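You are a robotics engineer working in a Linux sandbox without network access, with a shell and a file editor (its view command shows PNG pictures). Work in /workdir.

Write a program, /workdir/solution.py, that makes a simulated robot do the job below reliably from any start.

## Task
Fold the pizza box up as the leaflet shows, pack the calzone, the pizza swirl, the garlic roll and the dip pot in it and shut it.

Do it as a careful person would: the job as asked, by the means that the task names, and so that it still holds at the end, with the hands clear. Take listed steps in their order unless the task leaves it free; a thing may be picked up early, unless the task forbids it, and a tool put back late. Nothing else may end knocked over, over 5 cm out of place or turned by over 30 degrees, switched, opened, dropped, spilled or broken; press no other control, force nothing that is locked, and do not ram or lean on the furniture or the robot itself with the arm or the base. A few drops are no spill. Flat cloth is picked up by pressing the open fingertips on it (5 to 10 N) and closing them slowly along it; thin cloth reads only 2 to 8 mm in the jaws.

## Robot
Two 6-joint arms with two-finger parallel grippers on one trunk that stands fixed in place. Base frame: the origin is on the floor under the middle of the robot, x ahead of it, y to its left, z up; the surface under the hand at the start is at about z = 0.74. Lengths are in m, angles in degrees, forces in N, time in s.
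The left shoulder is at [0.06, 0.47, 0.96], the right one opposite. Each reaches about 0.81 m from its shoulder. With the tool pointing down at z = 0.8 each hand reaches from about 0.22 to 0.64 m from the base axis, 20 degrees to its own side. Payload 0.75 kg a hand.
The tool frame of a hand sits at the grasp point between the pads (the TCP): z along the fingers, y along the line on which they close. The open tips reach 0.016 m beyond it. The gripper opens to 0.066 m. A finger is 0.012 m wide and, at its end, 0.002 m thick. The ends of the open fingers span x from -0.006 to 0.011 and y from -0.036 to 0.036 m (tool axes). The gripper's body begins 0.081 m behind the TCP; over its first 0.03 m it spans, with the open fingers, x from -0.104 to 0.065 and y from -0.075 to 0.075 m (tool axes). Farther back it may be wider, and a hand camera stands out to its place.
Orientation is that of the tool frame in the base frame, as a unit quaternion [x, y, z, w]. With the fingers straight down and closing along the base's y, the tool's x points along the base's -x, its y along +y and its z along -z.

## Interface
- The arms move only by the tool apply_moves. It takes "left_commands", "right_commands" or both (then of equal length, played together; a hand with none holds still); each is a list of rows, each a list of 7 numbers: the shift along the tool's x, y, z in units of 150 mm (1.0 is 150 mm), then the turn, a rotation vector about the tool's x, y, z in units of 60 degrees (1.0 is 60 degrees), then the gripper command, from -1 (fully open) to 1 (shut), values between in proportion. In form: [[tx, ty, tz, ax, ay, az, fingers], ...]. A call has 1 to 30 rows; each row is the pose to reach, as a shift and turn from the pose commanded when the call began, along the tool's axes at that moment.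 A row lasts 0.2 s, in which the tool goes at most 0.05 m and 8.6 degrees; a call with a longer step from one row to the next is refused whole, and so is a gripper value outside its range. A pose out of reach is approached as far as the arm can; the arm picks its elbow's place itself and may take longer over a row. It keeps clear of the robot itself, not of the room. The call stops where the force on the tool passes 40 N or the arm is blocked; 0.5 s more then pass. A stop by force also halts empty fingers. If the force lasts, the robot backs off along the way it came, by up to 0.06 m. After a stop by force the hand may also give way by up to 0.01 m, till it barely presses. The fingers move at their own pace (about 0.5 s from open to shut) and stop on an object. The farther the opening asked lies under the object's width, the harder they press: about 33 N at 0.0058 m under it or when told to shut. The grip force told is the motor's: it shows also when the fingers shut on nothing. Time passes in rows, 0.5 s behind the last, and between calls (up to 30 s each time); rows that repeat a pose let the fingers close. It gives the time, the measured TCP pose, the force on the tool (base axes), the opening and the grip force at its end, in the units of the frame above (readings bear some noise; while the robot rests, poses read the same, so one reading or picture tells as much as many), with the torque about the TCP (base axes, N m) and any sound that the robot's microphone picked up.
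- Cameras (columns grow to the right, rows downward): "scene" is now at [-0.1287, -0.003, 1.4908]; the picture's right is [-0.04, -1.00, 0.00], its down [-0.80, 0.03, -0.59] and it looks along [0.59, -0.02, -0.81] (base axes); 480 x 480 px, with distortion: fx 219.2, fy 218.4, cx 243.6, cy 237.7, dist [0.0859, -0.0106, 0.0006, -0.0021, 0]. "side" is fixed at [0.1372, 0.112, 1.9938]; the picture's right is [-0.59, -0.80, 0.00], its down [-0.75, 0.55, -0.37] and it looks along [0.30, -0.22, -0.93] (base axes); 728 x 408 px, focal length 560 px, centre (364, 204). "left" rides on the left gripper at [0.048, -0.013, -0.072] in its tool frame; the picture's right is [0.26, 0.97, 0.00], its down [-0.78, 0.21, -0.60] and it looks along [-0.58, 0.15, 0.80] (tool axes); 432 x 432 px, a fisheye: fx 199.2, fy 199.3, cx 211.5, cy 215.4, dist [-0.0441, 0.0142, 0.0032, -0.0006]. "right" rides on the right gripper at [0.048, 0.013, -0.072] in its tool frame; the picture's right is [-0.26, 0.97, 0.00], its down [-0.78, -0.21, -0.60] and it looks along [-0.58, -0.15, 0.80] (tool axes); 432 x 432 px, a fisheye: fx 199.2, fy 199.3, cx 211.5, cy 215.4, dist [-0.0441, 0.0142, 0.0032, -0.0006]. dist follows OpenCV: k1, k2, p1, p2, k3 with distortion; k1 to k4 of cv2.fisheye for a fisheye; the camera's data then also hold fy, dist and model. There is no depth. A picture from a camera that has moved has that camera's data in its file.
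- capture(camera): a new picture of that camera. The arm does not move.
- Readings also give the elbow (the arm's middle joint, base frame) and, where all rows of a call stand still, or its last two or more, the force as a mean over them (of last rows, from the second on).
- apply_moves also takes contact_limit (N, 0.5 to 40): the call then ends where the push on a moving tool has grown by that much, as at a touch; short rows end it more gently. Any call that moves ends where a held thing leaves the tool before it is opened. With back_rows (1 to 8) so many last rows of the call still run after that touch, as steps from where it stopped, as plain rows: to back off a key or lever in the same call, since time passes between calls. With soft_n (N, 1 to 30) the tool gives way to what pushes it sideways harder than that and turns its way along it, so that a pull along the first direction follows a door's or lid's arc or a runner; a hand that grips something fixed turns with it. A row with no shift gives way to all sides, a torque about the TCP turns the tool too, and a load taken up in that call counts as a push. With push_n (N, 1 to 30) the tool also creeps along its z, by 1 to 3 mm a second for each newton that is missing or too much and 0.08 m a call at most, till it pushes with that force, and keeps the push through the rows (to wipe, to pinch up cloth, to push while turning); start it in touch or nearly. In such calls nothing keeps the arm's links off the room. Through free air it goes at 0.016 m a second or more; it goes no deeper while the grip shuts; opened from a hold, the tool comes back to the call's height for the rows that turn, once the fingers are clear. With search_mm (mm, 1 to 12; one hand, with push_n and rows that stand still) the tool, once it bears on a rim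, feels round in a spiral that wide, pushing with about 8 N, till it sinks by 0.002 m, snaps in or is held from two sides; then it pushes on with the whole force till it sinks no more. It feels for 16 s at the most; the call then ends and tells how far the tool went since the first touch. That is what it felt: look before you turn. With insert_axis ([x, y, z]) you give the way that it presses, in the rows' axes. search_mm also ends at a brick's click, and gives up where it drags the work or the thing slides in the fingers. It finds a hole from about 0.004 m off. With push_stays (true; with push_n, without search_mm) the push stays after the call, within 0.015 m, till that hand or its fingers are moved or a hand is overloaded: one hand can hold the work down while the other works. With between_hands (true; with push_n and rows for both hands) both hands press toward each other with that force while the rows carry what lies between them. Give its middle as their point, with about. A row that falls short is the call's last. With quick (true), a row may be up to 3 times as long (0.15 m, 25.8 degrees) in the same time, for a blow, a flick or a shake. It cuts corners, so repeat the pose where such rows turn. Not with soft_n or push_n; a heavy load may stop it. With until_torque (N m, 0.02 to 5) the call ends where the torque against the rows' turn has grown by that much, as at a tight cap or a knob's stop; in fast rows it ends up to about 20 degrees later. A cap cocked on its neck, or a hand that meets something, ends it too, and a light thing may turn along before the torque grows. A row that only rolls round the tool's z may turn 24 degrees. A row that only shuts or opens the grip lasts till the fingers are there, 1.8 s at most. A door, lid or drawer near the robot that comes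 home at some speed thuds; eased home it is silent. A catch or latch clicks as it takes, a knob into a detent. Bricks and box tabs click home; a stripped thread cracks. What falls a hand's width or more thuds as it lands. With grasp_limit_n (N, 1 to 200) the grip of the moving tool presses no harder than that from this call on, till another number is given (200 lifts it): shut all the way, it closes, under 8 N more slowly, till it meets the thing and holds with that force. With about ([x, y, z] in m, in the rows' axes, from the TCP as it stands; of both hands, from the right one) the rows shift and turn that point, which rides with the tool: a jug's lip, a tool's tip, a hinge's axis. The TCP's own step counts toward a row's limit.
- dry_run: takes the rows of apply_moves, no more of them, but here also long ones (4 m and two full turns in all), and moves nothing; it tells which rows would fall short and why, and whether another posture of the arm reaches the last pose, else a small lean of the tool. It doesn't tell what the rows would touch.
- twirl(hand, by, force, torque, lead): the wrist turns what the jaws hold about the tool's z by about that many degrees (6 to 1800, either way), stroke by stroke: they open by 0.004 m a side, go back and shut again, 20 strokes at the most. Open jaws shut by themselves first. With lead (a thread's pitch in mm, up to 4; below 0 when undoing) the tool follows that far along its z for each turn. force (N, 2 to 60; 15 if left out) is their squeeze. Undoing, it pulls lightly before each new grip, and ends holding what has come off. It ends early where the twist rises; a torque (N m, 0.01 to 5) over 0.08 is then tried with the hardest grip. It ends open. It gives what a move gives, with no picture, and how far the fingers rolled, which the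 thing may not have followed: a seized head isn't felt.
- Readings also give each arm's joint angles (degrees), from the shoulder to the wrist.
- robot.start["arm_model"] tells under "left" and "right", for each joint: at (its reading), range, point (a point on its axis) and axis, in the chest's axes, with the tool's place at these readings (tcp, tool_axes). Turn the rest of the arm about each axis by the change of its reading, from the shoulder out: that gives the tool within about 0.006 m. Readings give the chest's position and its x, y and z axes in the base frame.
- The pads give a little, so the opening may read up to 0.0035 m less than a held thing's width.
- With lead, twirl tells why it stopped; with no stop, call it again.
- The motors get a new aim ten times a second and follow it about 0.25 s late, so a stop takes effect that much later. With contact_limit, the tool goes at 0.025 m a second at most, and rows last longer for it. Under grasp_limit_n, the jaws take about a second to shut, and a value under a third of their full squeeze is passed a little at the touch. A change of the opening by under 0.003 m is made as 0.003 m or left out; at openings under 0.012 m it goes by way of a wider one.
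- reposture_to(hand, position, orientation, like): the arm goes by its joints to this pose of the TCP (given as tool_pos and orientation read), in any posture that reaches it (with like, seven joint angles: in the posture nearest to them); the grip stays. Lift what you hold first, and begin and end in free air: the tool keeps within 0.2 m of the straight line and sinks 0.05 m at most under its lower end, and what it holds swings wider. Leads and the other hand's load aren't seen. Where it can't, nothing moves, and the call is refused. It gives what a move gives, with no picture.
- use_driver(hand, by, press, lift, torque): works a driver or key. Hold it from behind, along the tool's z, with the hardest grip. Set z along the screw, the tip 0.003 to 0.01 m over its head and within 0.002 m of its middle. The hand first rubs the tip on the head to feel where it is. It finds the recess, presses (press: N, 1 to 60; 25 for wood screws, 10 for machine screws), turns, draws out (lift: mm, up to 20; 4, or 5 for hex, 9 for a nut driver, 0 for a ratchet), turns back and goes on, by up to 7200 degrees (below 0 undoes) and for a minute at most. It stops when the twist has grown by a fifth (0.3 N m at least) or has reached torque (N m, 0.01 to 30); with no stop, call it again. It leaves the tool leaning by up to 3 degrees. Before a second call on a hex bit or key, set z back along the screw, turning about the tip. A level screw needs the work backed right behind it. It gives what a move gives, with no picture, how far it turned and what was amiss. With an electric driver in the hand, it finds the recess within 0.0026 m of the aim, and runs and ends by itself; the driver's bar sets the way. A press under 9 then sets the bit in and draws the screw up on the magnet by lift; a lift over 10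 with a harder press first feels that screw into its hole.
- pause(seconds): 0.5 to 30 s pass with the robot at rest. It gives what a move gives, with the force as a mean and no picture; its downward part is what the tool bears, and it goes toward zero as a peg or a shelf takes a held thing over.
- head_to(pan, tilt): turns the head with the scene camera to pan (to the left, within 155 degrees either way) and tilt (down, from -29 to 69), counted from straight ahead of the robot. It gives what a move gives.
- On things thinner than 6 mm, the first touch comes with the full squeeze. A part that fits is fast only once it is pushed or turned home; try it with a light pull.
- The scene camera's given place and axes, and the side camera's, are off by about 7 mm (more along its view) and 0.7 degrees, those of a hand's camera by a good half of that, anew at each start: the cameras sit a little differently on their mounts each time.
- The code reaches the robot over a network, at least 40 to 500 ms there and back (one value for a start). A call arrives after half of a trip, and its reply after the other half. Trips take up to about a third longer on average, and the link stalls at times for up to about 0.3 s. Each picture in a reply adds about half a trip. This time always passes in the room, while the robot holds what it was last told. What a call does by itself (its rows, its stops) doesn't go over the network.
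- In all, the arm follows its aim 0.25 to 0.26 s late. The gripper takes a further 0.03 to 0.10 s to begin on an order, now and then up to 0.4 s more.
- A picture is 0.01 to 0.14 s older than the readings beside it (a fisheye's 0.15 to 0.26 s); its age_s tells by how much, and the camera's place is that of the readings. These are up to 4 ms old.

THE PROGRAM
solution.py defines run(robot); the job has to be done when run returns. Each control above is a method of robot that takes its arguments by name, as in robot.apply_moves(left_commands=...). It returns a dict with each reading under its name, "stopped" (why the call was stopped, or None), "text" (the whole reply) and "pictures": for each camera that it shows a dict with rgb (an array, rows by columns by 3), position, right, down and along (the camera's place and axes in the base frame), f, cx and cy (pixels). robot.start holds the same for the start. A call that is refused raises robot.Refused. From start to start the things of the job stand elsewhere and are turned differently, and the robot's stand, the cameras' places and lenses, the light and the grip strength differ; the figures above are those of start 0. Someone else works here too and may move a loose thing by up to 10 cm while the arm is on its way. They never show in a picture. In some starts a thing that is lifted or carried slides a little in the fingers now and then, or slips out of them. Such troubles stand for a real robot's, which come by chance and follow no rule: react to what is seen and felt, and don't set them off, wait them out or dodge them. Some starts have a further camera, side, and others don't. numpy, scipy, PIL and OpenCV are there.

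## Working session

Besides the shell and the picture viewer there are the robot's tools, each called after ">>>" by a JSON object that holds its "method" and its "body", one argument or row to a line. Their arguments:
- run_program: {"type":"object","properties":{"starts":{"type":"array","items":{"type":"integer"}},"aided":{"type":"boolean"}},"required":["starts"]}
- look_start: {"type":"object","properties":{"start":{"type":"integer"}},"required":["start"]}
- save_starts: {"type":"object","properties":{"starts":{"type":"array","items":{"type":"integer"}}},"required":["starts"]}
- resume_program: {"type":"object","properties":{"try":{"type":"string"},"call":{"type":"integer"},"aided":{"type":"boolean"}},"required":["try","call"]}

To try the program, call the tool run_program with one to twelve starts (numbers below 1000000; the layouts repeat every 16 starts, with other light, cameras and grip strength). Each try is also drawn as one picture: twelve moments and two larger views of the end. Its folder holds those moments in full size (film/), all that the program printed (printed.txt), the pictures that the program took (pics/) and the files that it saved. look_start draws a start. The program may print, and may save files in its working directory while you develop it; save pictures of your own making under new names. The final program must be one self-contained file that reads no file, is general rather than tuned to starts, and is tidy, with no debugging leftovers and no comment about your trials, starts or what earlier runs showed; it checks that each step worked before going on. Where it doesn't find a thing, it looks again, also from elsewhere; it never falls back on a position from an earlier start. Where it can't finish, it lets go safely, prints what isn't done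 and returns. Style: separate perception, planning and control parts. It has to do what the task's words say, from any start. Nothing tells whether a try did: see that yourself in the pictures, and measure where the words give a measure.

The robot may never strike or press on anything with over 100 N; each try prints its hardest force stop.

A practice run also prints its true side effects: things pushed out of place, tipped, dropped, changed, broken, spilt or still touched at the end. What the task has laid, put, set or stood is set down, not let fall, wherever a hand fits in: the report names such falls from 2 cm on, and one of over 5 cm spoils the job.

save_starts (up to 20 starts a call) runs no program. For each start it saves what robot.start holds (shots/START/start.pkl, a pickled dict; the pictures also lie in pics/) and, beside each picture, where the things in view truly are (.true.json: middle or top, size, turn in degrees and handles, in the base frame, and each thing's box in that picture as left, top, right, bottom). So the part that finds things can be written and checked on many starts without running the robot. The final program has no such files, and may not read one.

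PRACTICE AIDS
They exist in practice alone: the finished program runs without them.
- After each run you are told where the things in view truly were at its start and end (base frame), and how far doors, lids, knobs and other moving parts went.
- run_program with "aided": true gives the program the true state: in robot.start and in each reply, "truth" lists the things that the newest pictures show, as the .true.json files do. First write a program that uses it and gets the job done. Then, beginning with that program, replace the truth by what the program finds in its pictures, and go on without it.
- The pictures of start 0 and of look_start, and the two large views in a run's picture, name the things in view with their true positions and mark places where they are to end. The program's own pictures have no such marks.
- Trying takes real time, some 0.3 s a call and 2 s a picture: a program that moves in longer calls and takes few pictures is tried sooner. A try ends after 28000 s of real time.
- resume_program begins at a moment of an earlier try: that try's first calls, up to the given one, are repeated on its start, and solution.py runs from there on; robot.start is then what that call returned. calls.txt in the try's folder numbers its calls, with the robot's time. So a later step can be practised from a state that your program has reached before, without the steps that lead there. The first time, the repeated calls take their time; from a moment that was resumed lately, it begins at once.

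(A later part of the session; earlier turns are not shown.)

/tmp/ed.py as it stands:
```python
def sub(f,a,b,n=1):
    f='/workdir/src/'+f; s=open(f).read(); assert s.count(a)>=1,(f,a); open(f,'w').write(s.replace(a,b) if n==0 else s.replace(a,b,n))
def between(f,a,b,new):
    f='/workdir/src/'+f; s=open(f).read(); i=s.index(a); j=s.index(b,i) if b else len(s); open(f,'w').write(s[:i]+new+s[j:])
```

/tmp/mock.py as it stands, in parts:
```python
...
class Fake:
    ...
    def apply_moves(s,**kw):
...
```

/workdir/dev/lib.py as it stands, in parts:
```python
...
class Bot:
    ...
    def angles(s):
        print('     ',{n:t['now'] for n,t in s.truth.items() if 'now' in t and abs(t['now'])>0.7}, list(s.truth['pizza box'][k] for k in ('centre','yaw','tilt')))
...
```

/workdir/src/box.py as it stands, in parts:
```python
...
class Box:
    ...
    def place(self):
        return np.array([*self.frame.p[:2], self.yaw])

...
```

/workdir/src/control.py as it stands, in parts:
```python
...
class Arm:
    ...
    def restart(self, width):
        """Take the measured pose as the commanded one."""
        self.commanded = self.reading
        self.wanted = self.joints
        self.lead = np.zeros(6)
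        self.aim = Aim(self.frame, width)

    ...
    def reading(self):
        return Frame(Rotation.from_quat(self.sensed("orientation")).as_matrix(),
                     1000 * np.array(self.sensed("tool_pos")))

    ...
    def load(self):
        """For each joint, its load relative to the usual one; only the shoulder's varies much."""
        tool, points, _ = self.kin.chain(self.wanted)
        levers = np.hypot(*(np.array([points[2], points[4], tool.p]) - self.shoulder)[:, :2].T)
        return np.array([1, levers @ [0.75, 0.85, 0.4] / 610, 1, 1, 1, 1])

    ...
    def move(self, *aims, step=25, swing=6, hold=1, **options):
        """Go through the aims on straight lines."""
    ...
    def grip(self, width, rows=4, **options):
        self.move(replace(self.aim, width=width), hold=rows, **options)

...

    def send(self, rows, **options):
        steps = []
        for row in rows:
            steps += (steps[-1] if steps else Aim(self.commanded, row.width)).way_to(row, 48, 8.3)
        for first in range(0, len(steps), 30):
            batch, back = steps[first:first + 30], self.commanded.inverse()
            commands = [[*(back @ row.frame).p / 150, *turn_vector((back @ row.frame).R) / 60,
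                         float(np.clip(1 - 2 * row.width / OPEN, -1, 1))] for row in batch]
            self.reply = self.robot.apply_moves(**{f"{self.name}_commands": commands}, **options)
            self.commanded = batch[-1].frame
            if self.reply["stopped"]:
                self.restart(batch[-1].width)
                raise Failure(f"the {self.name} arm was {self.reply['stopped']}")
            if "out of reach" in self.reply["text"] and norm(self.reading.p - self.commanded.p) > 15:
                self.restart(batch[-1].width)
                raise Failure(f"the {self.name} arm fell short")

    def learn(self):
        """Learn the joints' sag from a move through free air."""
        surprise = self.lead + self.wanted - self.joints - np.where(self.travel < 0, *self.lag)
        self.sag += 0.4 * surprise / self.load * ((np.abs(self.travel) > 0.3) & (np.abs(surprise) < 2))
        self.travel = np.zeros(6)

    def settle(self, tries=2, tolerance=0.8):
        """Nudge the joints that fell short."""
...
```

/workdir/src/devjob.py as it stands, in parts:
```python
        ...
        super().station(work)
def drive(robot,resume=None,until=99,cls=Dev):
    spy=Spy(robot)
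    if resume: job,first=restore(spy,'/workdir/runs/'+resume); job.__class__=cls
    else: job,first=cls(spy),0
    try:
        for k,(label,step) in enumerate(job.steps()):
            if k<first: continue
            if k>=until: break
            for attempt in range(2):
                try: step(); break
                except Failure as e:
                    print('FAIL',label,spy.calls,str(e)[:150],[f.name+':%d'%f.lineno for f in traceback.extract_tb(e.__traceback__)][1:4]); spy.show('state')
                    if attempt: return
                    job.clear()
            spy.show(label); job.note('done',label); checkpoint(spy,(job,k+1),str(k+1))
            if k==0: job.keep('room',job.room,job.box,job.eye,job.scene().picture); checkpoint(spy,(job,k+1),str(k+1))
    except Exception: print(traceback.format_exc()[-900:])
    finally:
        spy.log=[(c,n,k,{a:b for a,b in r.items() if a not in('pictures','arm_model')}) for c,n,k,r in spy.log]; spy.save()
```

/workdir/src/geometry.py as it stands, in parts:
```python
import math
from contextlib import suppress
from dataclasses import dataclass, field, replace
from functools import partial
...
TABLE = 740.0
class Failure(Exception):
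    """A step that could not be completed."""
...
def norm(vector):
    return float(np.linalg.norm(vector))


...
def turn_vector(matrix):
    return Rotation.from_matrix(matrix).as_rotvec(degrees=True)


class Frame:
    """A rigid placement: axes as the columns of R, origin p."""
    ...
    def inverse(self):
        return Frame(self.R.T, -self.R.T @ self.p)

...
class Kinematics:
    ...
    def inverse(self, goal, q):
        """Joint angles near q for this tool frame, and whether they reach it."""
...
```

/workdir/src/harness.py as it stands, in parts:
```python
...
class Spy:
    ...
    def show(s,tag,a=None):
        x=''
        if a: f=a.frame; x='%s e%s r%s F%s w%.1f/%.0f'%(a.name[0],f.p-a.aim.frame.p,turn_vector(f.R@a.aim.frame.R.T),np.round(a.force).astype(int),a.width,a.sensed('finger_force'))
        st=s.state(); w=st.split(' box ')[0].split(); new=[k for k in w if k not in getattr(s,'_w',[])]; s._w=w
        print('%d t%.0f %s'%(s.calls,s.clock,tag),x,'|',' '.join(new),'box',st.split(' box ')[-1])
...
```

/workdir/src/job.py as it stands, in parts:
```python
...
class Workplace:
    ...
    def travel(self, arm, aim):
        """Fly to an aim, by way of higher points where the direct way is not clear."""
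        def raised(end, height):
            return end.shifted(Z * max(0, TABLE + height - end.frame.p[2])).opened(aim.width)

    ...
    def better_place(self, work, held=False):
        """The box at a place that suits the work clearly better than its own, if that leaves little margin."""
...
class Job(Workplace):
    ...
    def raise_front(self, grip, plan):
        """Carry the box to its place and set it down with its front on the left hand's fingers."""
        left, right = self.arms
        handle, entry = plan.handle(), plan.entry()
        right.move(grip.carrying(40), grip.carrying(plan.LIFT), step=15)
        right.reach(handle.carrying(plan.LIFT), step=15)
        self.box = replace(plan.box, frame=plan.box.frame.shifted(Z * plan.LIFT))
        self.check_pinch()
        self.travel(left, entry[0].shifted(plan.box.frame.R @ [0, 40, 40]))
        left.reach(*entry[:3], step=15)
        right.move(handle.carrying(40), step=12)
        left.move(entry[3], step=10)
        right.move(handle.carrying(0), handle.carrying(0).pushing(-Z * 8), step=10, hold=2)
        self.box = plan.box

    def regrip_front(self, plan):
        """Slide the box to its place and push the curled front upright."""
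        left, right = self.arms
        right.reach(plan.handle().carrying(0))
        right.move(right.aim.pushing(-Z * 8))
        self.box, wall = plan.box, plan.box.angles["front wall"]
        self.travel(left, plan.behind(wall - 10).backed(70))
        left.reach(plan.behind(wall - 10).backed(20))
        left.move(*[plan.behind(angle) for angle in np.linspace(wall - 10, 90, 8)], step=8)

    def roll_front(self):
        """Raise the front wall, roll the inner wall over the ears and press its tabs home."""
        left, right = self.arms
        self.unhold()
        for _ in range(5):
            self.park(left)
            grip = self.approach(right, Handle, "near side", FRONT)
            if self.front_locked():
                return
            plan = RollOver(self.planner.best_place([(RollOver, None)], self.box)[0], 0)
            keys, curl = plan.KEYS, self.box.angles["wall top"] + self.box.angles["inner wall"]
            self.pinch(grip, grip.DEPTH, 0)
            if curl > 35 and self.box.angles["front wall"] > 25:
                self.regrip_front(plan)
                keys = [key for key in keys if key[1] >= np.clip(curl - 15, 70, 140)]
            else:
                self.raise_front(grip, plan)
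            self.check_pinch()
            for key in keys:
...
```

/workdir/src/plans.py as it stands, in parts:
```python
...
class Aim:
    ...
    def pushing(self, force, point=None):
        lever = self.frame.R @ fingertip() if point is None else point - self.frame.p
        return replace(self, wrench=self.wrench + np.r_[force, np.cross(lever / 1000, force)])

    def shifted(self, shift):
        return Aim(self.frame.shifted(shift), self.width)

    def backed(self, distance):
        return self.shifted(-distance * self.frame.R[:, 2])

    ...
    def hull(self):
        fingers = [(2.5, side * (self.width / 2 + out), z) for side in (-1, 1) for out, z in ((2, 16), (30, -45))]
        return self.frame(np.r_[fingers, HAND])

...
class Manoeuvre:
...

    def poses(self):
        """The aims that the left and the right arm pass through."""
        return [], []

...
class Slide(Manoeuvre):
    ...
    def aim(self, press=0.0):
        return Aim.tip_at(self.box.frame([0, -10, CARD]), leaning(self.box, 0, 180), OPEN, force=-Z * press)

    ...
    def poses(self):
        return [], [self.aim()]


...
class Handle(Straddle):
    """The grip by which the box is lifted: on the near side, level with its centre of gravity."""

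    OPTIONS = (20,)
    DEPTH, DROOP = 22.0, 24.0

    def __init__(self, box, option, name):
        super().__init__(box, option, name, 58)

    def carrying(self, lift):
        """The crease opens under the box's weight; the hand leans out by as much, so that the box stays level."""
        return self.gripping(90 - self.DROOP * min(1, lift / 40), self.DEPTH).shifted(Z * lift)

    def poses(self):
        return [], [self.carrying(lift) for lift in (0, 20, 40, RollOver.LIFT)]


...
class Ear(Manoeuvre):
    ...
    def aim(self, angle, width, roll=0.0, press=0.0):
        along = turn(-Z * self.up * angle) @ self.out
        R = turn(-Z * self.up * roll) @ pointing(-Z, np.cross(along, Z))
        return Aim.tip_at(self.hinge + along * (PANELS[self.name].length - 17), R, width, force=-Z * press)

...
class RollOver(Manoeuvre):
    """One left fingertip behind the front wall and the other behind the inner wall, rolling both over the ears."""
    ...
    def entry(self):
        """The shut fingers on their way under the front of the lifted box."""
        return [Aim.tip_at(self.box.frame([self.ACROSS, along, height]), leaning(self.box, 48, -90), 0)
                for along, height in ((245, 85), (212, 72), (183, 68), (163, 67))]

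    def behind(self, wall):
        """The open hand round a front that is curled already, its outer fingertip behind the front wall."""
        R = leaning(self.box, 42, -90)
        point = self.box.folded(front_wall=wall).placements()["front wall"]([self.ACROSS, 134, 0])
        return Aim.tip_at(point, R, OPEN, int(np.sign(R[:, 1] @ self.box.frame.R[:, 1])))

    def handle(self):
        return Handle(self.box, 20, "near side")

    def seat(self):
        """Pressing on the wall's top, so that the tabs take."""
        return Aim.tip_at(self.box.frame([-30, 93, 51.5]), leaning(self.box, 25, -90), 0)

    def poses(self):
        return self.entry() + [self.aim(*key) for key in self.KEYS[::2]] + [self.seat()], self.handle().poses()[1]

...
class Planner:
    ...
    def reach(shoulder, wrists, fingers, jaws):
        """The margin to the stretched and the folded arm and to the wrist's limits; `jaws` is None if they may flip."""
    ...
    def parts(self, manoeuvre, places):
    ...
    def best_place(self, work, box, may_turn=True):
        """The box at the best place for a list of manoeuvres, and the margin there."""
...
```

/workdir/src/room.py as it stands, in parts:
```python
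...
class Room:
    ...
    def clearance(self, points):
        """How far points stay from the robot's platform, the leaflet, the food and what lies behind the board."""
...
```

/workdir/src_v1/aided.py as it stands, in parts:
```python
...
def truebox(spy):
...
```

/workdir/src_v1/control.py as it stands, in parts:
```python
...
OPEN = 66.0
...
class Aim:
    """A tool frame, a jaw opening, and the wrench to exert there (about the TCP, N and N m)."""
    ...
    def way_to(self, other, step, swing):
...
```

```bash
cd /workdir; python dev/log.py 053_start0 452 545 FW,WT,IW,nS
```

```text
452 r2 402,-254,47 F-0,1,2 w2/34 c-5,-8,-11 nS=90 box=495,-247,742,y8,t0 
453 r5 404,-255,46 F0,1,2 w24/0 c-6,-7,-11 
454 r4 402,-257,106 F0,1,-5 w24/0 c0,-2,-1 
455 r6 397,-317,121 F7,2,-3 w66/0 c-3,-7,-5 
456 pause0.5 
458 r3 415,-329,79 F-7,-0,2 w23/0 c0,-8,-9 
459 r2 416,-332,79 F-3,-0,-4 w23/0 c1,-6,-5 
460 r2 416,-331,79 F1,-1,-3 w23/0 c-1,-5,-4 
461 r5 415,-318,44 F2,-1,4 w23/0 c-8,-6,-12 
462 r2 413,-318,44 F4,0,-2 w23/0 c-5,-7,-7 
463 r2 414,-319,44 F6,1,-5 w23/0 c-4,-7,-5 
464 r10 413,-318,44 F-7,-2,4 w2/33 c-3,-7,-10 box=494,-245,742,y9,t0 
465 r9 394,-321,136 F-1,1,-8 w2/32 c2,-3,-2 nS=56 box=490,-243,820,y9,t11 
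466 r14 278,-171,135 F-4,-6,-1 w2/33 c-4,0,-7 nS=55 box=390,-117,819,y-3,t10 
467 r2 275,-167,136 F0,3,-5 w2/33 c-2,-2,-2 box=385,-111,819,y-2,t11 
468 r2 274,-169,135 F4,3,-4 w2/33 c-3,-4,-4 box=385,-114,818,y-2,t11 
469 l12 347,188,137 F3,-0,3 w0/23 c-1,-3,4 
470 l10 347,90,78 F-4,8,4 w0/23 c2,-10,13 box=387,-116,818,y-2,t11 
471 l2 343,89,76 F-4,8,3 w0/22 c-5,-15,14 FW=1 box=385,-116,815,y-2,t12 
472 l2 343,89,77 F4,6,-8 w0/23 c-9,-21,25 FW=2 box=385,-117,814,y-2,t12 
473 r6 279,-170,79 F-2,-2,3 w2/34 c-6,-6,-9 IW=8 WT=9 FW=14 nS=75 box=391,-112,796,y-1,t10 
474 l4 350,76,75 F-4,13,4 w0/22 c-7,-18,15 IW=10 WT=11 FW=13 nS=70 box=396,-122,786,y-2,t5 
475 r8 297,-169,46 F-5,-4,13 w2/34 c-8,-9,-16 IW=8 WT=9 FW=33 nS=89 box=389,-112,744,y-1,t1 
476 l3 338,49,82 F-5,8,4 w0/23 c-2,-13,15 FW=47 box=390,-113,742,y-1,t0 
477 l2 336,50,77 F-0,2,2 w0/22 c-1,-6,10 IW=6 WT=7 
478 l4 334,37,85 F-6,7,4 w20/0 c1,-12,16 FW=64 nS=90 
479 l2 333,38,82 F-7,7,2 w20/0 c3,-8,15 IW=5 WT=6 FW=63 nS=89 
480 l4 334,24,79 F-4,7,4 w50/0 c1,-10,15 FW=78 box=390,-113,741,y-1,t0 
481 l2 332,25,78 F-1,0,2 w50/0 c2,-4,11 
482 l5 333,6,75 F-5,9,4 w56/0 c0,-12,16 IW=6 WT=8 FW=90 
483 l2 332,6,75 F-6,7,3 w56/0 c2,-8,16 
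484 l5 336,-7,67 F-6,12,6 w50/0 c-3,-12,14 IW=12 WT=27 FW=91 
485 l2 335,-8,66 F-6,12,6 w49/0 c-4,-14,17 WT=28 
486 l4 336,-17,59 F-6,10,8 w50/1 c-1,-9,10 WT=53 
487 l2 336,-17,58 F-0,3,6 w49/0 c-4,-8,10 WT=55 
488 l7 338,-20,55 F-5,8,5 w45/1 c0,-5,9 WT=78 FW=90 nS=90 
489 l2 338,-21,55 F5,-7,2 w44/0 c-3,-7,14 IW=10 WT=79 FW=91 
490 l6 339,-24,55 F-6,10,7 w42/0 c0,-6,9 IW=12 WT=90 
491 l2 339,-25,54 F3,-3,6 w42/0 c-3,-7,10 IW=11 
492 l5 339,-27,52 F-7,13,6 w39/1 c0,-5,8 IW=17 WT=97 FW=90 box=390,-113,742,y-1,t0 
493 l2 339,-29,51 F1,-3,8 w38/0 c-3,-4,5 IW=16 WT=98 FW=91 box=390,-113,741,y-1,t0 
494 l3 339,-27,42 F4,-7,8 w33/0 c1,0,5 IW=35 
495 l2 339,-25,39 F5,-9,1 w34/2 c1,-3,17 IW=40 
496 l3 338,-24,38 F4,-8,1 w26/5 c0,0,0 IW=49 FW=90 box=390,-112,741,y-1,t0 STOP
497 l4 338,-24,39 F-3,5,1 w42/0 c0,0,-1 IW=39 WT=96 FW=88 box=390,-112,742,y-1,t0 
498 l6 337,-24,147 F-1,2,-5 w42/0 c1,-3,12 IW=23 WT=57 FW=52 box=391,-112,743,y-1,t1 
499 r4 298,-168,46 F0,1,1 w18/0 c-9,-10,-15 box=391,-112,741,y-1,t0 
500 r6 297,-190,131 F-1,-1,-5 w18/0 c0,-5,-6 
501 l18 326,488,296 F7,-0,3 w66/0 c-2,0,3 
502 r18 332,-490,294 F0,0,-4 w66/0 c5,-4,1 
503 r13 283,-105,119 F-5,-9,1 w66/0 c-6,-3,-16 
504 pause0.5 
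506 r3 302,-106,80 F-5,-7,3 w24/0 c-5,-6,-16 
507 r2 299,-104,81 F6,9,-4 w24/0 c-9,-5,-9 
508 r2 299,-104,82 F5,8,-5 w24/0 c-10,-6,-10 
509 r4 299,-103,47 F2,1,3 w24/0 c-12,-10,-20 
510 r2 298,-104,46 F4,8,-3 w24/0 c-9,-8,-12 
511 r10 298,-104,47 F-6,-7,3 w2/33 c-6,-9,-17 box=391,-112,742,y-1,t0 
512 r9 402,-253,46 F-2,1,-2 w2/33 c-4,-9,-12 box=494,-245,742,y8,t0 
513 r5 401,-253,46 F-2,-0,-2 w24/0 c-3,-9,-12 box=494,-245,741,y8,t0 
514 r4 400,-254,105 F-0,0,-6 w24/0 c1,-6,-7 
515 r6 397,-320,119 F7,2,-2 w66/0 c-4,-8,-10 
516 pause0.5 
518 r3 413,-329,78 F-7,-1,4 w23/0 c-2,-10,-14 
519 r2 414,-329,79 F-1,0,-5 w23/0 c0,-9,-7 
520 r2 415,-330,79 F8,1,-5 w23/0 c-5,-9,-10 
521 r5 412,-316,44 F2,-1,3 w23/0 c-10,-9,-18 
522 r2 412,-317,44 F4,1,0 w23/0 c-8,-12,-15 
523 r2 413,-316,44 F5,2,-4 w23/0 c-6,-11,-11 
524 r10 412,-316,45 F-7,-2,3 w2/33 c-5,-11,-16 box=494,-245,742,y9,t0 
525 r9 296,-168,47 F2,-0,-3 w2/33 c-8,-7,-13 nS=89 box=389,-112,742,y-1,t0 
526 r2 297,-167,46 F4,2,1 w2/33 c-12,-10,-17 box=391,-113,743,y-2,t0 
527 r2 294,-169,45 F3,3,3 w2/34 c-14,-11,-18 nS=90 box=387,-113,742,y-2,t0 
528 r2 294,-169,45 F1,1,5 w2/33 c-17,-16,-22 nS=89 box=387,-114,741,y-1,t0 
529 l13 330,43,125 F-5,7,2 w66/0 c4,-2,-4 
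530 l4 332,9,89 F-5,7,4 w66/0 c1,-3,-3 
531 l2 334,14,74 F-6,8,2 w66/0 c4,0,-4 
532 l2 336,16,73 F-4,2,-0 w66/0 c4,0,0 
533 l11 335,-26,83 F-6,11,5 w66/0 c-4,-4,-6 FW=86 box=386,-114,741,y-1,t0 
534 l4 335,-27,80 F2,-4,11 w48/0 c-5,9,-23 WT=74 FW=89 
535 l2 335,-26,78 F-3,4,23 w47/0 c-7,17,-41 WT=89 FW=86 
536 l7 337,-27,74 F-6,9,12 w44/0 c-5,4,-19 IW=22 WT=85 FW=82 
537 l2 337,-30,73 F-5,8,24 w44/0 c-8,13,-39 IW=19 WT=86 FW=85 
538 l6 338,-29,69 F-6,12,9 w42/0 c-5,1,-15 FW=78 
539 l2 338,-33,69 F-5,11,20 w42/0 c-7,8,-31 IW=17 FW=84 
540 l5 339,-30,66 F-7,15,9 w39/1 c-5,1,-16 FW=78 
541 l2 339,-32,66 F-0,2,25 w39/1 c-8,8,-35 IW=13 WT=90 FW=80 
542 l3 339,-35,66 F3,-8,20 w33/0 c-3,11,-30 IW=11 WT=87 FW=88 nS=90 
543 l2 338,-38,67 F-1,2,3 w33/1 c0,0,0 IW=16 WT=82 FW=91 STOP
```

```bash
cd /workdir; python - <<'E'
import sys; sys.path.insert(0,'/tmp')
from ed import *
between('control.py','    def send(self, rows','    def learn(self):','''    def send(self, rows, **options):
        """Play commands. A stop for a thing that left the fingers is passed over: holds are checked by the opening."""
        stops = 0
        while rows:
            steps = []
            for row in rows:
                steps += (steps[-1] if steps else Aim(self.commanded, row.width)).way_to(row, 48, 8.3)
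            batch, rows, back = steps[:30], steps[30:], self.commanded.inverse()
            commands = [[*(back @ row.frame).p / 150, *turn_vector((back @ row.frame).R) / 60,
                         float(np.clip(1 - 2 * row.width / OPEN, -1, 1))] for row in batch]
            self.reply = self.robot.apply_moves(**{f"{self.name}_commands": commands}, **options)
            self.commanded, stop = batch[-1].frame, self.reply["stopped"] or ""
            slip = re.search(r"row (\\d+).*held thing left", stop)
            if slip and stops < 4:
                self.commanded, rows, stops = self.reading, batch[min(int(slip[1]), len(batch)) - 1:] + rows, stops + 1
            elif stop or "out of reach" in self.reply["text"] and norm(self.reading.p - self.commanded.p) > 15:
                self.restart(batch[-1].width)
                raise Failure(f"the {self.name} arm {stop or 'fell short'}")

''')
sub('geometry.py','import math\n','import math\nimport re\n')
E
ls runs/053_start0/film; cat > /tmp/h.py <<'E'
import sys,pickle; sys.path.insert(0,'/workdir/src')
from devjob import *
class R: pass
u=U(open('/workdir/runs/052_start0/ck_7.pkl','rb')); u.spy=None; calls,truth,job=u.load()
P_=job.planner; b=job.box
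print(b.place, P_.parts(Handle(replace(b,frame=Frame(p=Z*TABLE)),20,'near side'),b.place[None]).T)
g,m=P_.best_place([(RollOver,None)],b); print(g.place,m,P_.parts(RollOver(replace(b,frame=Frame(p=Z*TABLE)),0),g.place[None]).T)
for a in Handle(b,20,'near side').poses()[1]: print(job.room.clearance(a.hull()).min())
E
python /tmp/h.py
```

```text
00_0s.png
01_38s.png
02_72s.png
03_123s.png
04_181s.png
05_251s.png
06_350s.png
07_502s.png
08_685s.png
09_851s.png
10_999s.png
11_1150s.pngTraceback (most recent call last):
  File "/tmp/h.py", line 5, in <module>
    P_=job.planner; b=job.box
       ^^^^^^^^^^^
AttributeError: 'tuple' object has no attribute 'planner'
```

```bash
cd /workdir; sed -i 's/calls,truth,job=u.load()/calls,truth,(job,_)=u.load()/' /tmp/h.py; python /tmp/h.py
```

```text
[ 398. -293.    5.] [[118.3  54.8  34.7 -59. ]]
[ 380. -120.   -2.] 8.144961997270343 [[12.2 37.9 14.6  8.1 23.1  8.3]]
62.614432967705284
38.79826813457055
29.70902612038242
73.14062578469827
```

View /workdir/runs/053_start0/film/11_1150s.png

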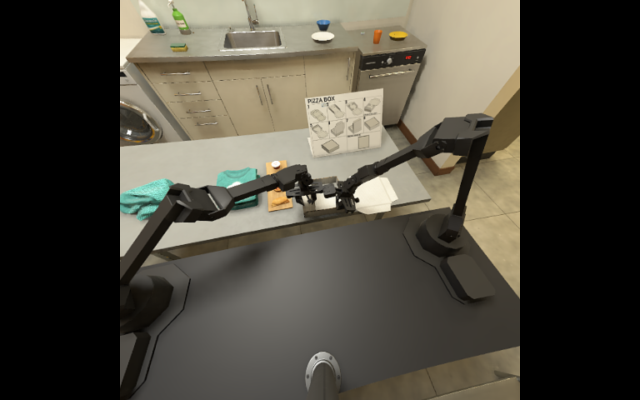

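```bash
cd /workdir; python - <<'E'
import sys; sys.path.insert(0,'/tmp')
from ed import *
sub('plans.py','''    def poses(self):
        return [], [self.carrying(lift) for lift in (0, 20, 40, RollOver.LIFT)]
''','''    def raised(self):
        return self.carrying(0).shifted(Z * 140)

    def poses(self):
        return [], [self.carrying(0), self.raised()]
''')
sub('plans.py','''[self.seat()], self.handle().poses()[1]''','''[self.seat()], carried''')
sub('plans.py','''        return self.entry() + [self.aim''','''        carried = [self.handle().carrying(lift) for lift in (0, 20, 40, self.LIFT)]
        return self.entry() + [self.aim''')
sub('job.py','''        right.move(grip.carrying(40), grip.carrying(plan.LIFT), step=15)
        right.reach(handle.carrying(plan.LIFT), step=15)
''','''        right.move(grip.raised(), handle.carrying(140), step=15)
        right.reach(handle.carrying(plan.LIFT), step=15)
''')
sub('devjob.py','''def drive(robot,resume=None,until=99,cls=Dev):''','''def drive(robot,resume=None,until=99,cls=Dev,fresh=False,step=None):''')
sub('devjob.py','''    try:
        for k,(label,step) in''','''    if fresh:
        spy.calls=fresh
        for a in job.arms: a.reply=robot.start; a.restart(a.width)
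        job.box=truebox(spy); job.holding=False
    if step is not None: first=step
    try:
        for k,(label,step) in''')
E
cat dev/mont.py
cat > solution.py <<'E'
import sys; sys.path.insert(0,'/workdir/src')
from devjob import *
class D(Dev):
    def regrip_front(self, plan):
        left, right = self.arms
        right.reach(plan.handle().carrying(0))
        right.move(right.aim.pushing(-Z * 8))
        self.box, wall = plan.box, plan.box.angles["front wall"]
        self.travel(left, plan.behind(wall - 10).backed(70))
        left.reach(plan.behind(wall - 10).backed(20))
        for angle in np.linspace(wall - 10, 90, 5):
            left.move(plan.behind(angle), step=8); self.robot.capture(camera='left'); self.robot.capture(camera='right'); self.robot.show('behind %d'%angle,left)
        1/0
def run(robot): drive(robot,resume='052_start0/ck_7.pkl',fresh=502,cls=D)
E
```

```text
import sys
from PIL import Image, ImageDraw
def mont(files,out,cols=3,scale=1.0,crop=None):
    ims=[]
    for f in files:
        im=Image.open(f).convert('RGB')
        if crop: im=im.crop(crop)
        im=im.resize((int(im.width*scale),int(im.height*scale)),Image.LANCZOS)
        ImageDraw.Draw(im).text((3,3),f.split('/')[-1],fill=(255,0,0))
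        ims.append(im)
    w=max(i.width for i in ims);h=max(i.height for i in ims)
    rows=(len(ims)+cols-1)//cols
    W=Image.new('RGB',(w*min(cols,len(ims)),h*rows))
    for k,im in enumerate(ims): W.paste(im,((k%cols)*w,(k//cols)*h))
    W.save(out)
if __name__=='__main__':
    import argparse
    a=argparse.ArgumentParser(); a.add_argument('files',nargs='+'); a.add_argument('-o',default='/tmp/m.png'); a.add_argument('-c',type=int,default=3); a.add_argument('-s',type=float,default=1); a.add_argument('--crop')
    a=a.parse_args(); mont(a.files,a.o,a.c,a.s,tuple(map(int,a.crop.split(','))) if a.crop else None)
```

>>> {"method": "resume_program", "body": {
  "try": "053_start0",
  "call": 502,
  "aided": true
}}

```text
start 0: the program ran to its end; ended at 1148 s after 48 calls; force stops 0; side effects: pizza box front is still touched; pizza box right side is still touched; picture: runs/054_start0/film.png
truly, at the start (base frame, m): pizza box middle [0.423, -0.202, 0.741], turned -170.0 degrees; calzone middle [0.406, 0.088, 0.762], turned -84.0 degrees; pizza box inside top [0.424, -0.204, 0.743], turned -170.0 degrees; pizza swirl middle [0.486, 0.088, 0.76], turned -50.0 degrees; garlic roll middle [0.566, 0.088, 0.762], turned -90.0 degrees; dip pot middle [0.644, 0.089, 0.762], turned -80.0 degrees; pizza box right side middle [0.309, -0.221, 0.741], turned to 0.0 degrees (shut 90.0, open 0.0); pizza box right back ear middle [0.33, -0.34, 0.741], turned to 0.0 degrees (shut 90.0, open 0.0); pizza box right front ear middle [0.289, -0.101, 0.741], turned to -0.0 degrees (shut 90.0, open 0.0); pizza box back wall middle [0.444, -0.321, 0.741], turned to -0.0 degrees (shut 90.0, open 0.0); pizza box front wall middle [0.403, -0.083, 0.741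], turned to -0.0 degrees (shut 90.0, open 0.0); pizza box wall top middle [0.399, -0.056, 0.741], turned to -0.0 degrees (shut 90.0, open 0.0); pizza box left side middle [0.538, -0.183, 0.741], turned to 0.0 degrees (shut 90.0, open 0.0); pizza box inner wall middle [0.394, -0.03, 0.741], turned to 0.0 degrees (shut 90.0, open 0.0); pizza box left back ear middle [0.557, -0.302, 0.741], turned to 0.0 degrees (shut 90.0, open 0.0); pizza box left front ear middle [0.517, -0.062, 0.741], turned to -0.0 degrees (shut 90.0, open 0.0)
truly, at the end (base frame, m): pizza box middle [0.389, -0.11, 0.741], turned 178.0 degrees; calzone middle [0.406, 0.088, 0.762], turned -84.0 degrees; pizza box inside top [0.389, -0.112, 0.743], turned 178.0 degrees; pizza swirl middle [0.486, 0.088, 0.76], turned -50.0 degrees; garlic roll middle [0.566, 0.088, 0.762], turned -90.0 degrees; dip pot middle [0.644, 0.089, 0.762], turned -80.0 degrees; pizza box right back ear middle [0.32, -0.204, 0.766], turned to 83.9 degrees (shut 90.0, open 0.0); pizza box right front ear middle [0.329, -0.014, 0.766], turned to 89.4 degrees (shut 90.0, open 0.0); pizza box inner wall middle [0.391, -0.04, 0.798], turned to 23.1 degrees (shut 90.0, open 0.0); pizza box wall top middle [0.392, -0.015, 0.792], turned to 56.9 degrees (shut 90.0, open 0.0); pizza box right side middle [0.297, -0.107, 0.766], turned to 88.2 degrees (shut 90.0, open 0.0); pizza box front wall middle [0.392, -0.013, 0.766], turned to 87.8 degrees (shut 90.0, open 0.0); pizza box back wall middle [0.385, -0.231, 0.741], turned to 0.2 degrees (shut 90.0, open 0.0); pizza box left front ear middle [0.455, -0.019, 0.766], turned to 89.4 degrees (shut 90.0, open 0.0); pizza box left back ear middle [0.451, -0.208, 0.766], turned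 to 84.7 degrees (shut 90.0, open 0.0); pizza box left side middle [0.481, -0.113, 0.766], turned to 88.7 degrees (shut 90.0, open 0.0)
truly, parts that move: pizza box right side turns from 90 (shut) to 0 (open) degrees: 0 at the start, 0 to 90.5 on the way, 88.2 at the end; pizza box right back ear turns from 90 (shut) to 0 (open) degrees: 0 at the start, 0 to 83.9 on the way, 83.9 at the end; pizza box right front ear turns from 90 (shut) to 0 (open) degrees: -0 at the start, -0 to 95.6 on the way, 89.4 at the end; pizza box back wall turns from 90 (shut) to 0 (open) degrees: -0 at the start, -2.5 to 1.4 on the way, 0.2 at the end; pizza box front wall turns from 90 (shut) to 0 (open) degrees: -0 at the start, -0.2 to 90.8 on the way, 87.8 at the end; pizza box wall top turns from 90 (shut) to 0 (open) degrees: -0 at the start, -0.1 to 98.4 on the way, 56.9 at the end; pizza box left side turns from 90 (shut) to 0 (open) degrees: 0 at the start, 0 to 90.7 on the way, 88.7 at the end; pizza box inner wall turns from 90 (shut) to 0 (open) degrees: 0 at the start, 0 to 48.7 on the way, 23.1 at the end
538 t1134 behind 42 l e[ 3.1 -0.3  5.9] r[-0.4 -0.6  0.4] F[-4  7  4] w65.8/0 | nS=88 nBE=84 nFE=89 FW=52 WT=57 fS=89 IW=23 fBE=85 fFE=89 box 389 -110 741 yaw -2 tilt 0
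541 t1137 behind 54 l e[3.  1.8 3.9] r[-0.3 -0.5  0.1] F[ 0  2 -7] w65.8/1 | FW=58 box 389 -110 741 yaw -2 tilt 0
544 t1140 behind 66 l e[2.7 2.6 4.2] r[-0.1 -0.4  0.5] F[-6  9  1] w66.0/1 | FW=67 box 389 -110 741 yaw -2 tilt 0
547 t1143 behind 78 l e[2.8 2.5 4.2] r[-0.1 -0.3  0.2] F[-7 10  3] w65.8/0 | FW=77 box 389 -110 741 yaw -2 tilt 0
550 t1146 behind 90 l e[2.8 2.6 4.1] r[-0.  -0.3  0.2] F[-7 11  3] w66.0/0 | FW=88 box 389 -110 741 yaw -2 tilt 0
Traceback (most recent call last):
  File "/workdir/src/devjob.py", line 40, in drive
    try: step(); break
         ~~~~^^
  File "/workdir/src/job.py", line 384, in roll_front
    self.regrip_front(plan)
    ~~~~~~~~~~~~~~~~~^^^^^^
  File "solution.py", line 13, in regrip_front
    1/0
    ~^~
ZeroDivisionError: division by zero

wall 47
```

```bash
cd /workdir; ls runs/054_start0/pics | tail -12; python dev/log.py 054_start0 530 550 FW,WT,IW; f=$(ls runs/054_start0/pics/*_left.png | tail -5); g=$(ls runs/054_start0/pics/*_right.png | tail -5); python dev/mont.py $(echo $f | cut -d' ' -f1,5) $(echo $g | cut -d' ' -f1,5) -c 2 -s 1.1
```

```text
603_left.json
603_left.png
604_right.json
604_right.png
606_left.json
606_left.png
607_right.json
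607_right.png
609_left.json
609_left.png
610_right.json
610_right.png
530 r2 296,-167,46 F6,-2,14 w2/33 c-28,3,-13 IW=23 WT=57 FW=52 box=390,-110,741,y-2,t0 
531 r2 295,-167,46 F5,-1,19 w2/32 c-31,-2,-18 
532 l13 337,49,119 F-7,6,2 w66/0 c2,-7,3 
533 l4 339,15,83 F-6,7,4 w66/0 c-1,-8,4 
534 l2 336,15,73 F-4,6,2 w66/0 c-2,-7,3 box=389,-110,741,y-2,t0 
535 l2 335,15,73 F-5,6,3 w66/0 c-2,-7,3 
536 l4 337,2,64 F-4,7,4 w66/0 c-1,-7,4 
539 l2 337,-1,67 F-0,2,-7 w66/1 c-1,-12,20 FW=57 
542 l2 337,-7,72 F-6,9,1 w66/1 c-3,-10,7 FW=66 box=389,-110,742,y-2,t0 
545 l2 337,-14,74 F-7,10,3 w66/0 c-3,-9,6 FW=77 box=389,-110,741,y-2,t0 
548 l2 336,-22,75 F-7,11,3 w66/0 c-3,-10,6 FW=87 
```

View /tmp/m.png

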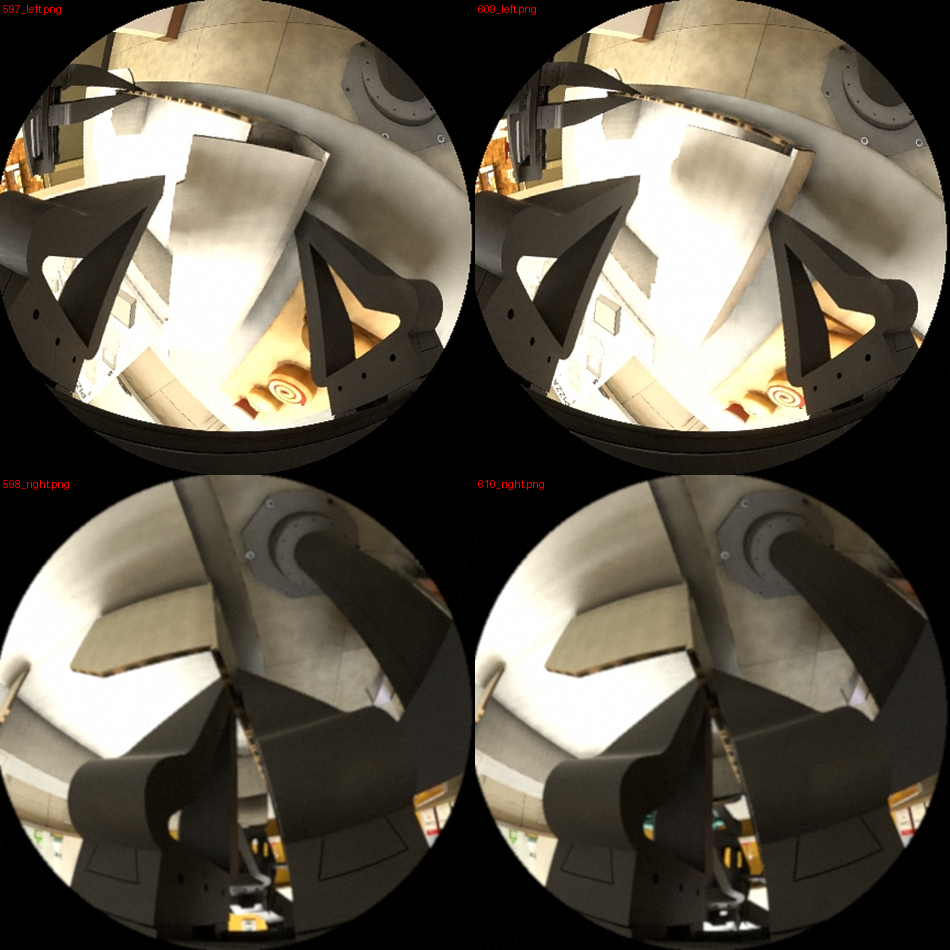

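```bash
cd /workdir; python - <<'E'
import sys; sys.path.insert(0,'/tmp')
from ed import *
sub('plans.py','''["front wall"]([self.ACROSS, 134, 0])''','''["front wall"]([self.ACROSS, 139 - wall / 6, 0])''')
sub('job.py','''        right.reach(plan.handle().carrying(0))
        right.move(right.aim.pushing(-Z * 8))
''','''        right.move(plan.handle().carrying(0), plan.handle().carrying(0).pushing(-Z * 8))
''')
sub('job.py','''        left.move(*[plan.behind(angle) for angle in np.linspace(wall - 10, 90, 8)], step=8)
''','''        for angle in np.linspace(wall - 10, 90, 4):
            left.move(plan.behind(angle), step=6)
            left.settle(1, 2.5)
''')
sub('job.py','''            plan = RollOver(self.planner.best_place([(RollOver, None)], self.box)[0], 0)
''','''            plan = RollOver(self.better_place([(RollOver, None)], held=True) or self.box, 0)
''')
sub('job.py','''        left.reach(*entry[:3], step=15)
''','''        left.reach(*entry[:2], step=15)
        left.move(entry[2], step=15)
''')
E
cat > solution.py <<'E'
import sys; sys.path.insert(0,'/workdir/src')
from devjob import *
def run(robot): drive(robot,resume='052_start0/ck_7.pkl')
E
```

```text
(no output)
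```

>>> {"method": "resume_program", "body": {
  "try": "052_start0",
  "call": 440,
  "aided": true
}}

```text
start 0: the program ran to its end; ended at 1033 s after 38 calls; force stops 0; side effects: pizza box right side is still touched; picture: runs/055_start0/film.png
truly, at the start (base frame, m): pizza box middle [0.423, -0.202, 0.741], turned -170.0 degrees; calzone middle [0.406, 0.088, 0.762], turned -84.0 degrees; pizza box inside top [0.424, -0.204, 0.743], turned -170.0 degrees; pizza swirl middle [0.486, 0.088, 0.76], turned -50.0 degrees; garlic roll middle [0.566, 0.088, 0.762], turned -90.0 degrees; dip pot middle [0.644, 0.089, 0.762], turned -80.0 degrees; pizza box right side middle [0.309, -0.221, 0.741], turned to 0.0 degrees (shut 90.0, open 0.0); pizza box right back ear middle [0.33, -0.34, 0.741], turned to 0.0 degrees (shut 90.0, open 0.0); pizza box right front ear middle [0.289, -0.101, 0.741], turned to -0.0 degrees (shut 90.0, open 0.0); pizza box back wall middle [0.444, -0.321, 0.741], turned to -0.0 degrees (shut 90.0, open 0.0); pizza box front wall middle [0.403, -0.083, 0.741], turned to -0.0 degrees (shut 90.0, open 0.0); pizza box wall top middle [0.399, -0.056, 0.741], turned to -0.0 degrees (shut 90.0, open 0.0); pizza box left side middle [0.538, -0.183, 0.741], turned to 0.0 degrees (shut 90.0, open 0.0); pizza box inner wall middle [0.394, -0.03, 0.741], turned to 0.0 degrees (shut 90.0, open 0.0); pizza box left back ear middle [0.557, -0.302, 0.741], turned to 0.0 degrees (shut 90.0, open 0.0); pizza box left front ear middle [0.517, -0.062, 0.741], turned to -0.0 degrees (shut 90.0, open 0.0)
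truly, at the end (base frame, m): pizza box middle [0.421, -0.139, 0.761], turned 174.0 degrees; calzone middle [0.417, 0.091, 0.762], turned -72.0 degrees; pizza box inside top [0.42, -0.14, 0.763], turned 174.0 degrees; pizza swirl middle [0.486, 0.088, 0.76], turned -50.0 degrees; garlic roll middle [0.566, 0.088, 0.762], turned -90.0 degrees; dip pot middle [0.644, 0.089, 0.762], turned -80.0 degrees; pizza box right side middle [0.312, -0.127, 0.755], turned to 46.4 degrees (shut 90.0, open 0.0); pizza box right front ear middle [0.339, -0.032, 0.779], turned to 83.2 degrees (shut 90.0, open 0.0); pizza box right back ear middle [0.316, -0.224, 0.777], turned to 83.9 degrees (shut 90.0, open 0.0); pizza box front wall middle [0.434, -0.019, 0.763], turned to 5.8 degrees (shut 90.0, open 0.0); pizza box back wall middle [0.407, -0.259, 0.763], turned to 3.7 degrees (shut 90.0, open 0.0); pizza box wall top middle [0.436, 0.008, 0.766], turned to 1.6 degrees (shut 90.0, open 0.0); pizza box left front ear middle [0.488, -0.049, 0.799], turned to 83.3 degrees (shut 90.0, open 0.0); pizza box inner wall middle [0.438, 0.035, 0.77], turned to 1.4 degrees (shut 90.0, open 0.0); pizza box left back ear middle [0.468, -0.24, 0.799], turned to 84.7 degrees (shut 90.0, open 0.0); pizza box left side middle [0.505, -0.148, 0.804], turned to 88.3 degrees (shut 90.0, open 0.0)
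truly, parts that move: pizza box right side turns from 90 (shut) to 0 (open) degrees: 0 at the start, 0 to 90 on the way, 46.4 at the end; pizza box right back ear turns from 90 (shut) to 0 (open) degrees: 0 at the start, 0 to 83.9 on the way, 83.9 at the end; pizza box right front ear turns from 90 (shut) to 0 (open) degrees: -0 at the start, -0 to 83.2 on the way, 83.2 at the end; pizza box back wall turns from 90 (shut) to 0 (open) degrees: -0 at the start, -2.2 to 4.4 on the way, 3.7 at the end; pizza box front wall turns from 90 (shut) to 0 (open) degrees: -0 at the start, -0.1 to 13.5 on the way, 5.8 at the end; pizza box wall top turns from 90 (shut) to 0 (open) degrees: -0 at the start, -0.3 to 10.4 on the way, 1.6 at the end; pizza box left side turns from 90 (shut) to 0 (open) degrees: 0 at the start, 0 to 88.9 on the way, 88.3 at the end; pizza box inner wall turns from 90 (shut) to 0 (open) degrees: 0 at the start, 0 to 9.4 on the way, 1.4 at the end
FAIL lock the front wall 462 the right arm cannot reach [ 286. -178.  783.] ['roll_front:389', 'raise_front:359', 'move:129']
462 t996 state  | nS=64 nBE=84 nFE=83 BW=-2 FW=13 WT=10 fS=88 IW=9 fBE=85 fFE=83 LID=-1 box 391 -133 777 yaw -4 tilt 1
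FAIL lock the front wall 478 the right hand does not hold the card ['roll_front:379', 'approach:128', 'station:25']
478 t1032 state  | nS=46 BW=4 FW=6 WT=2 IW=1 LID=2 box 421 -139 761 yaw -6 tilt 12
wall 43
```

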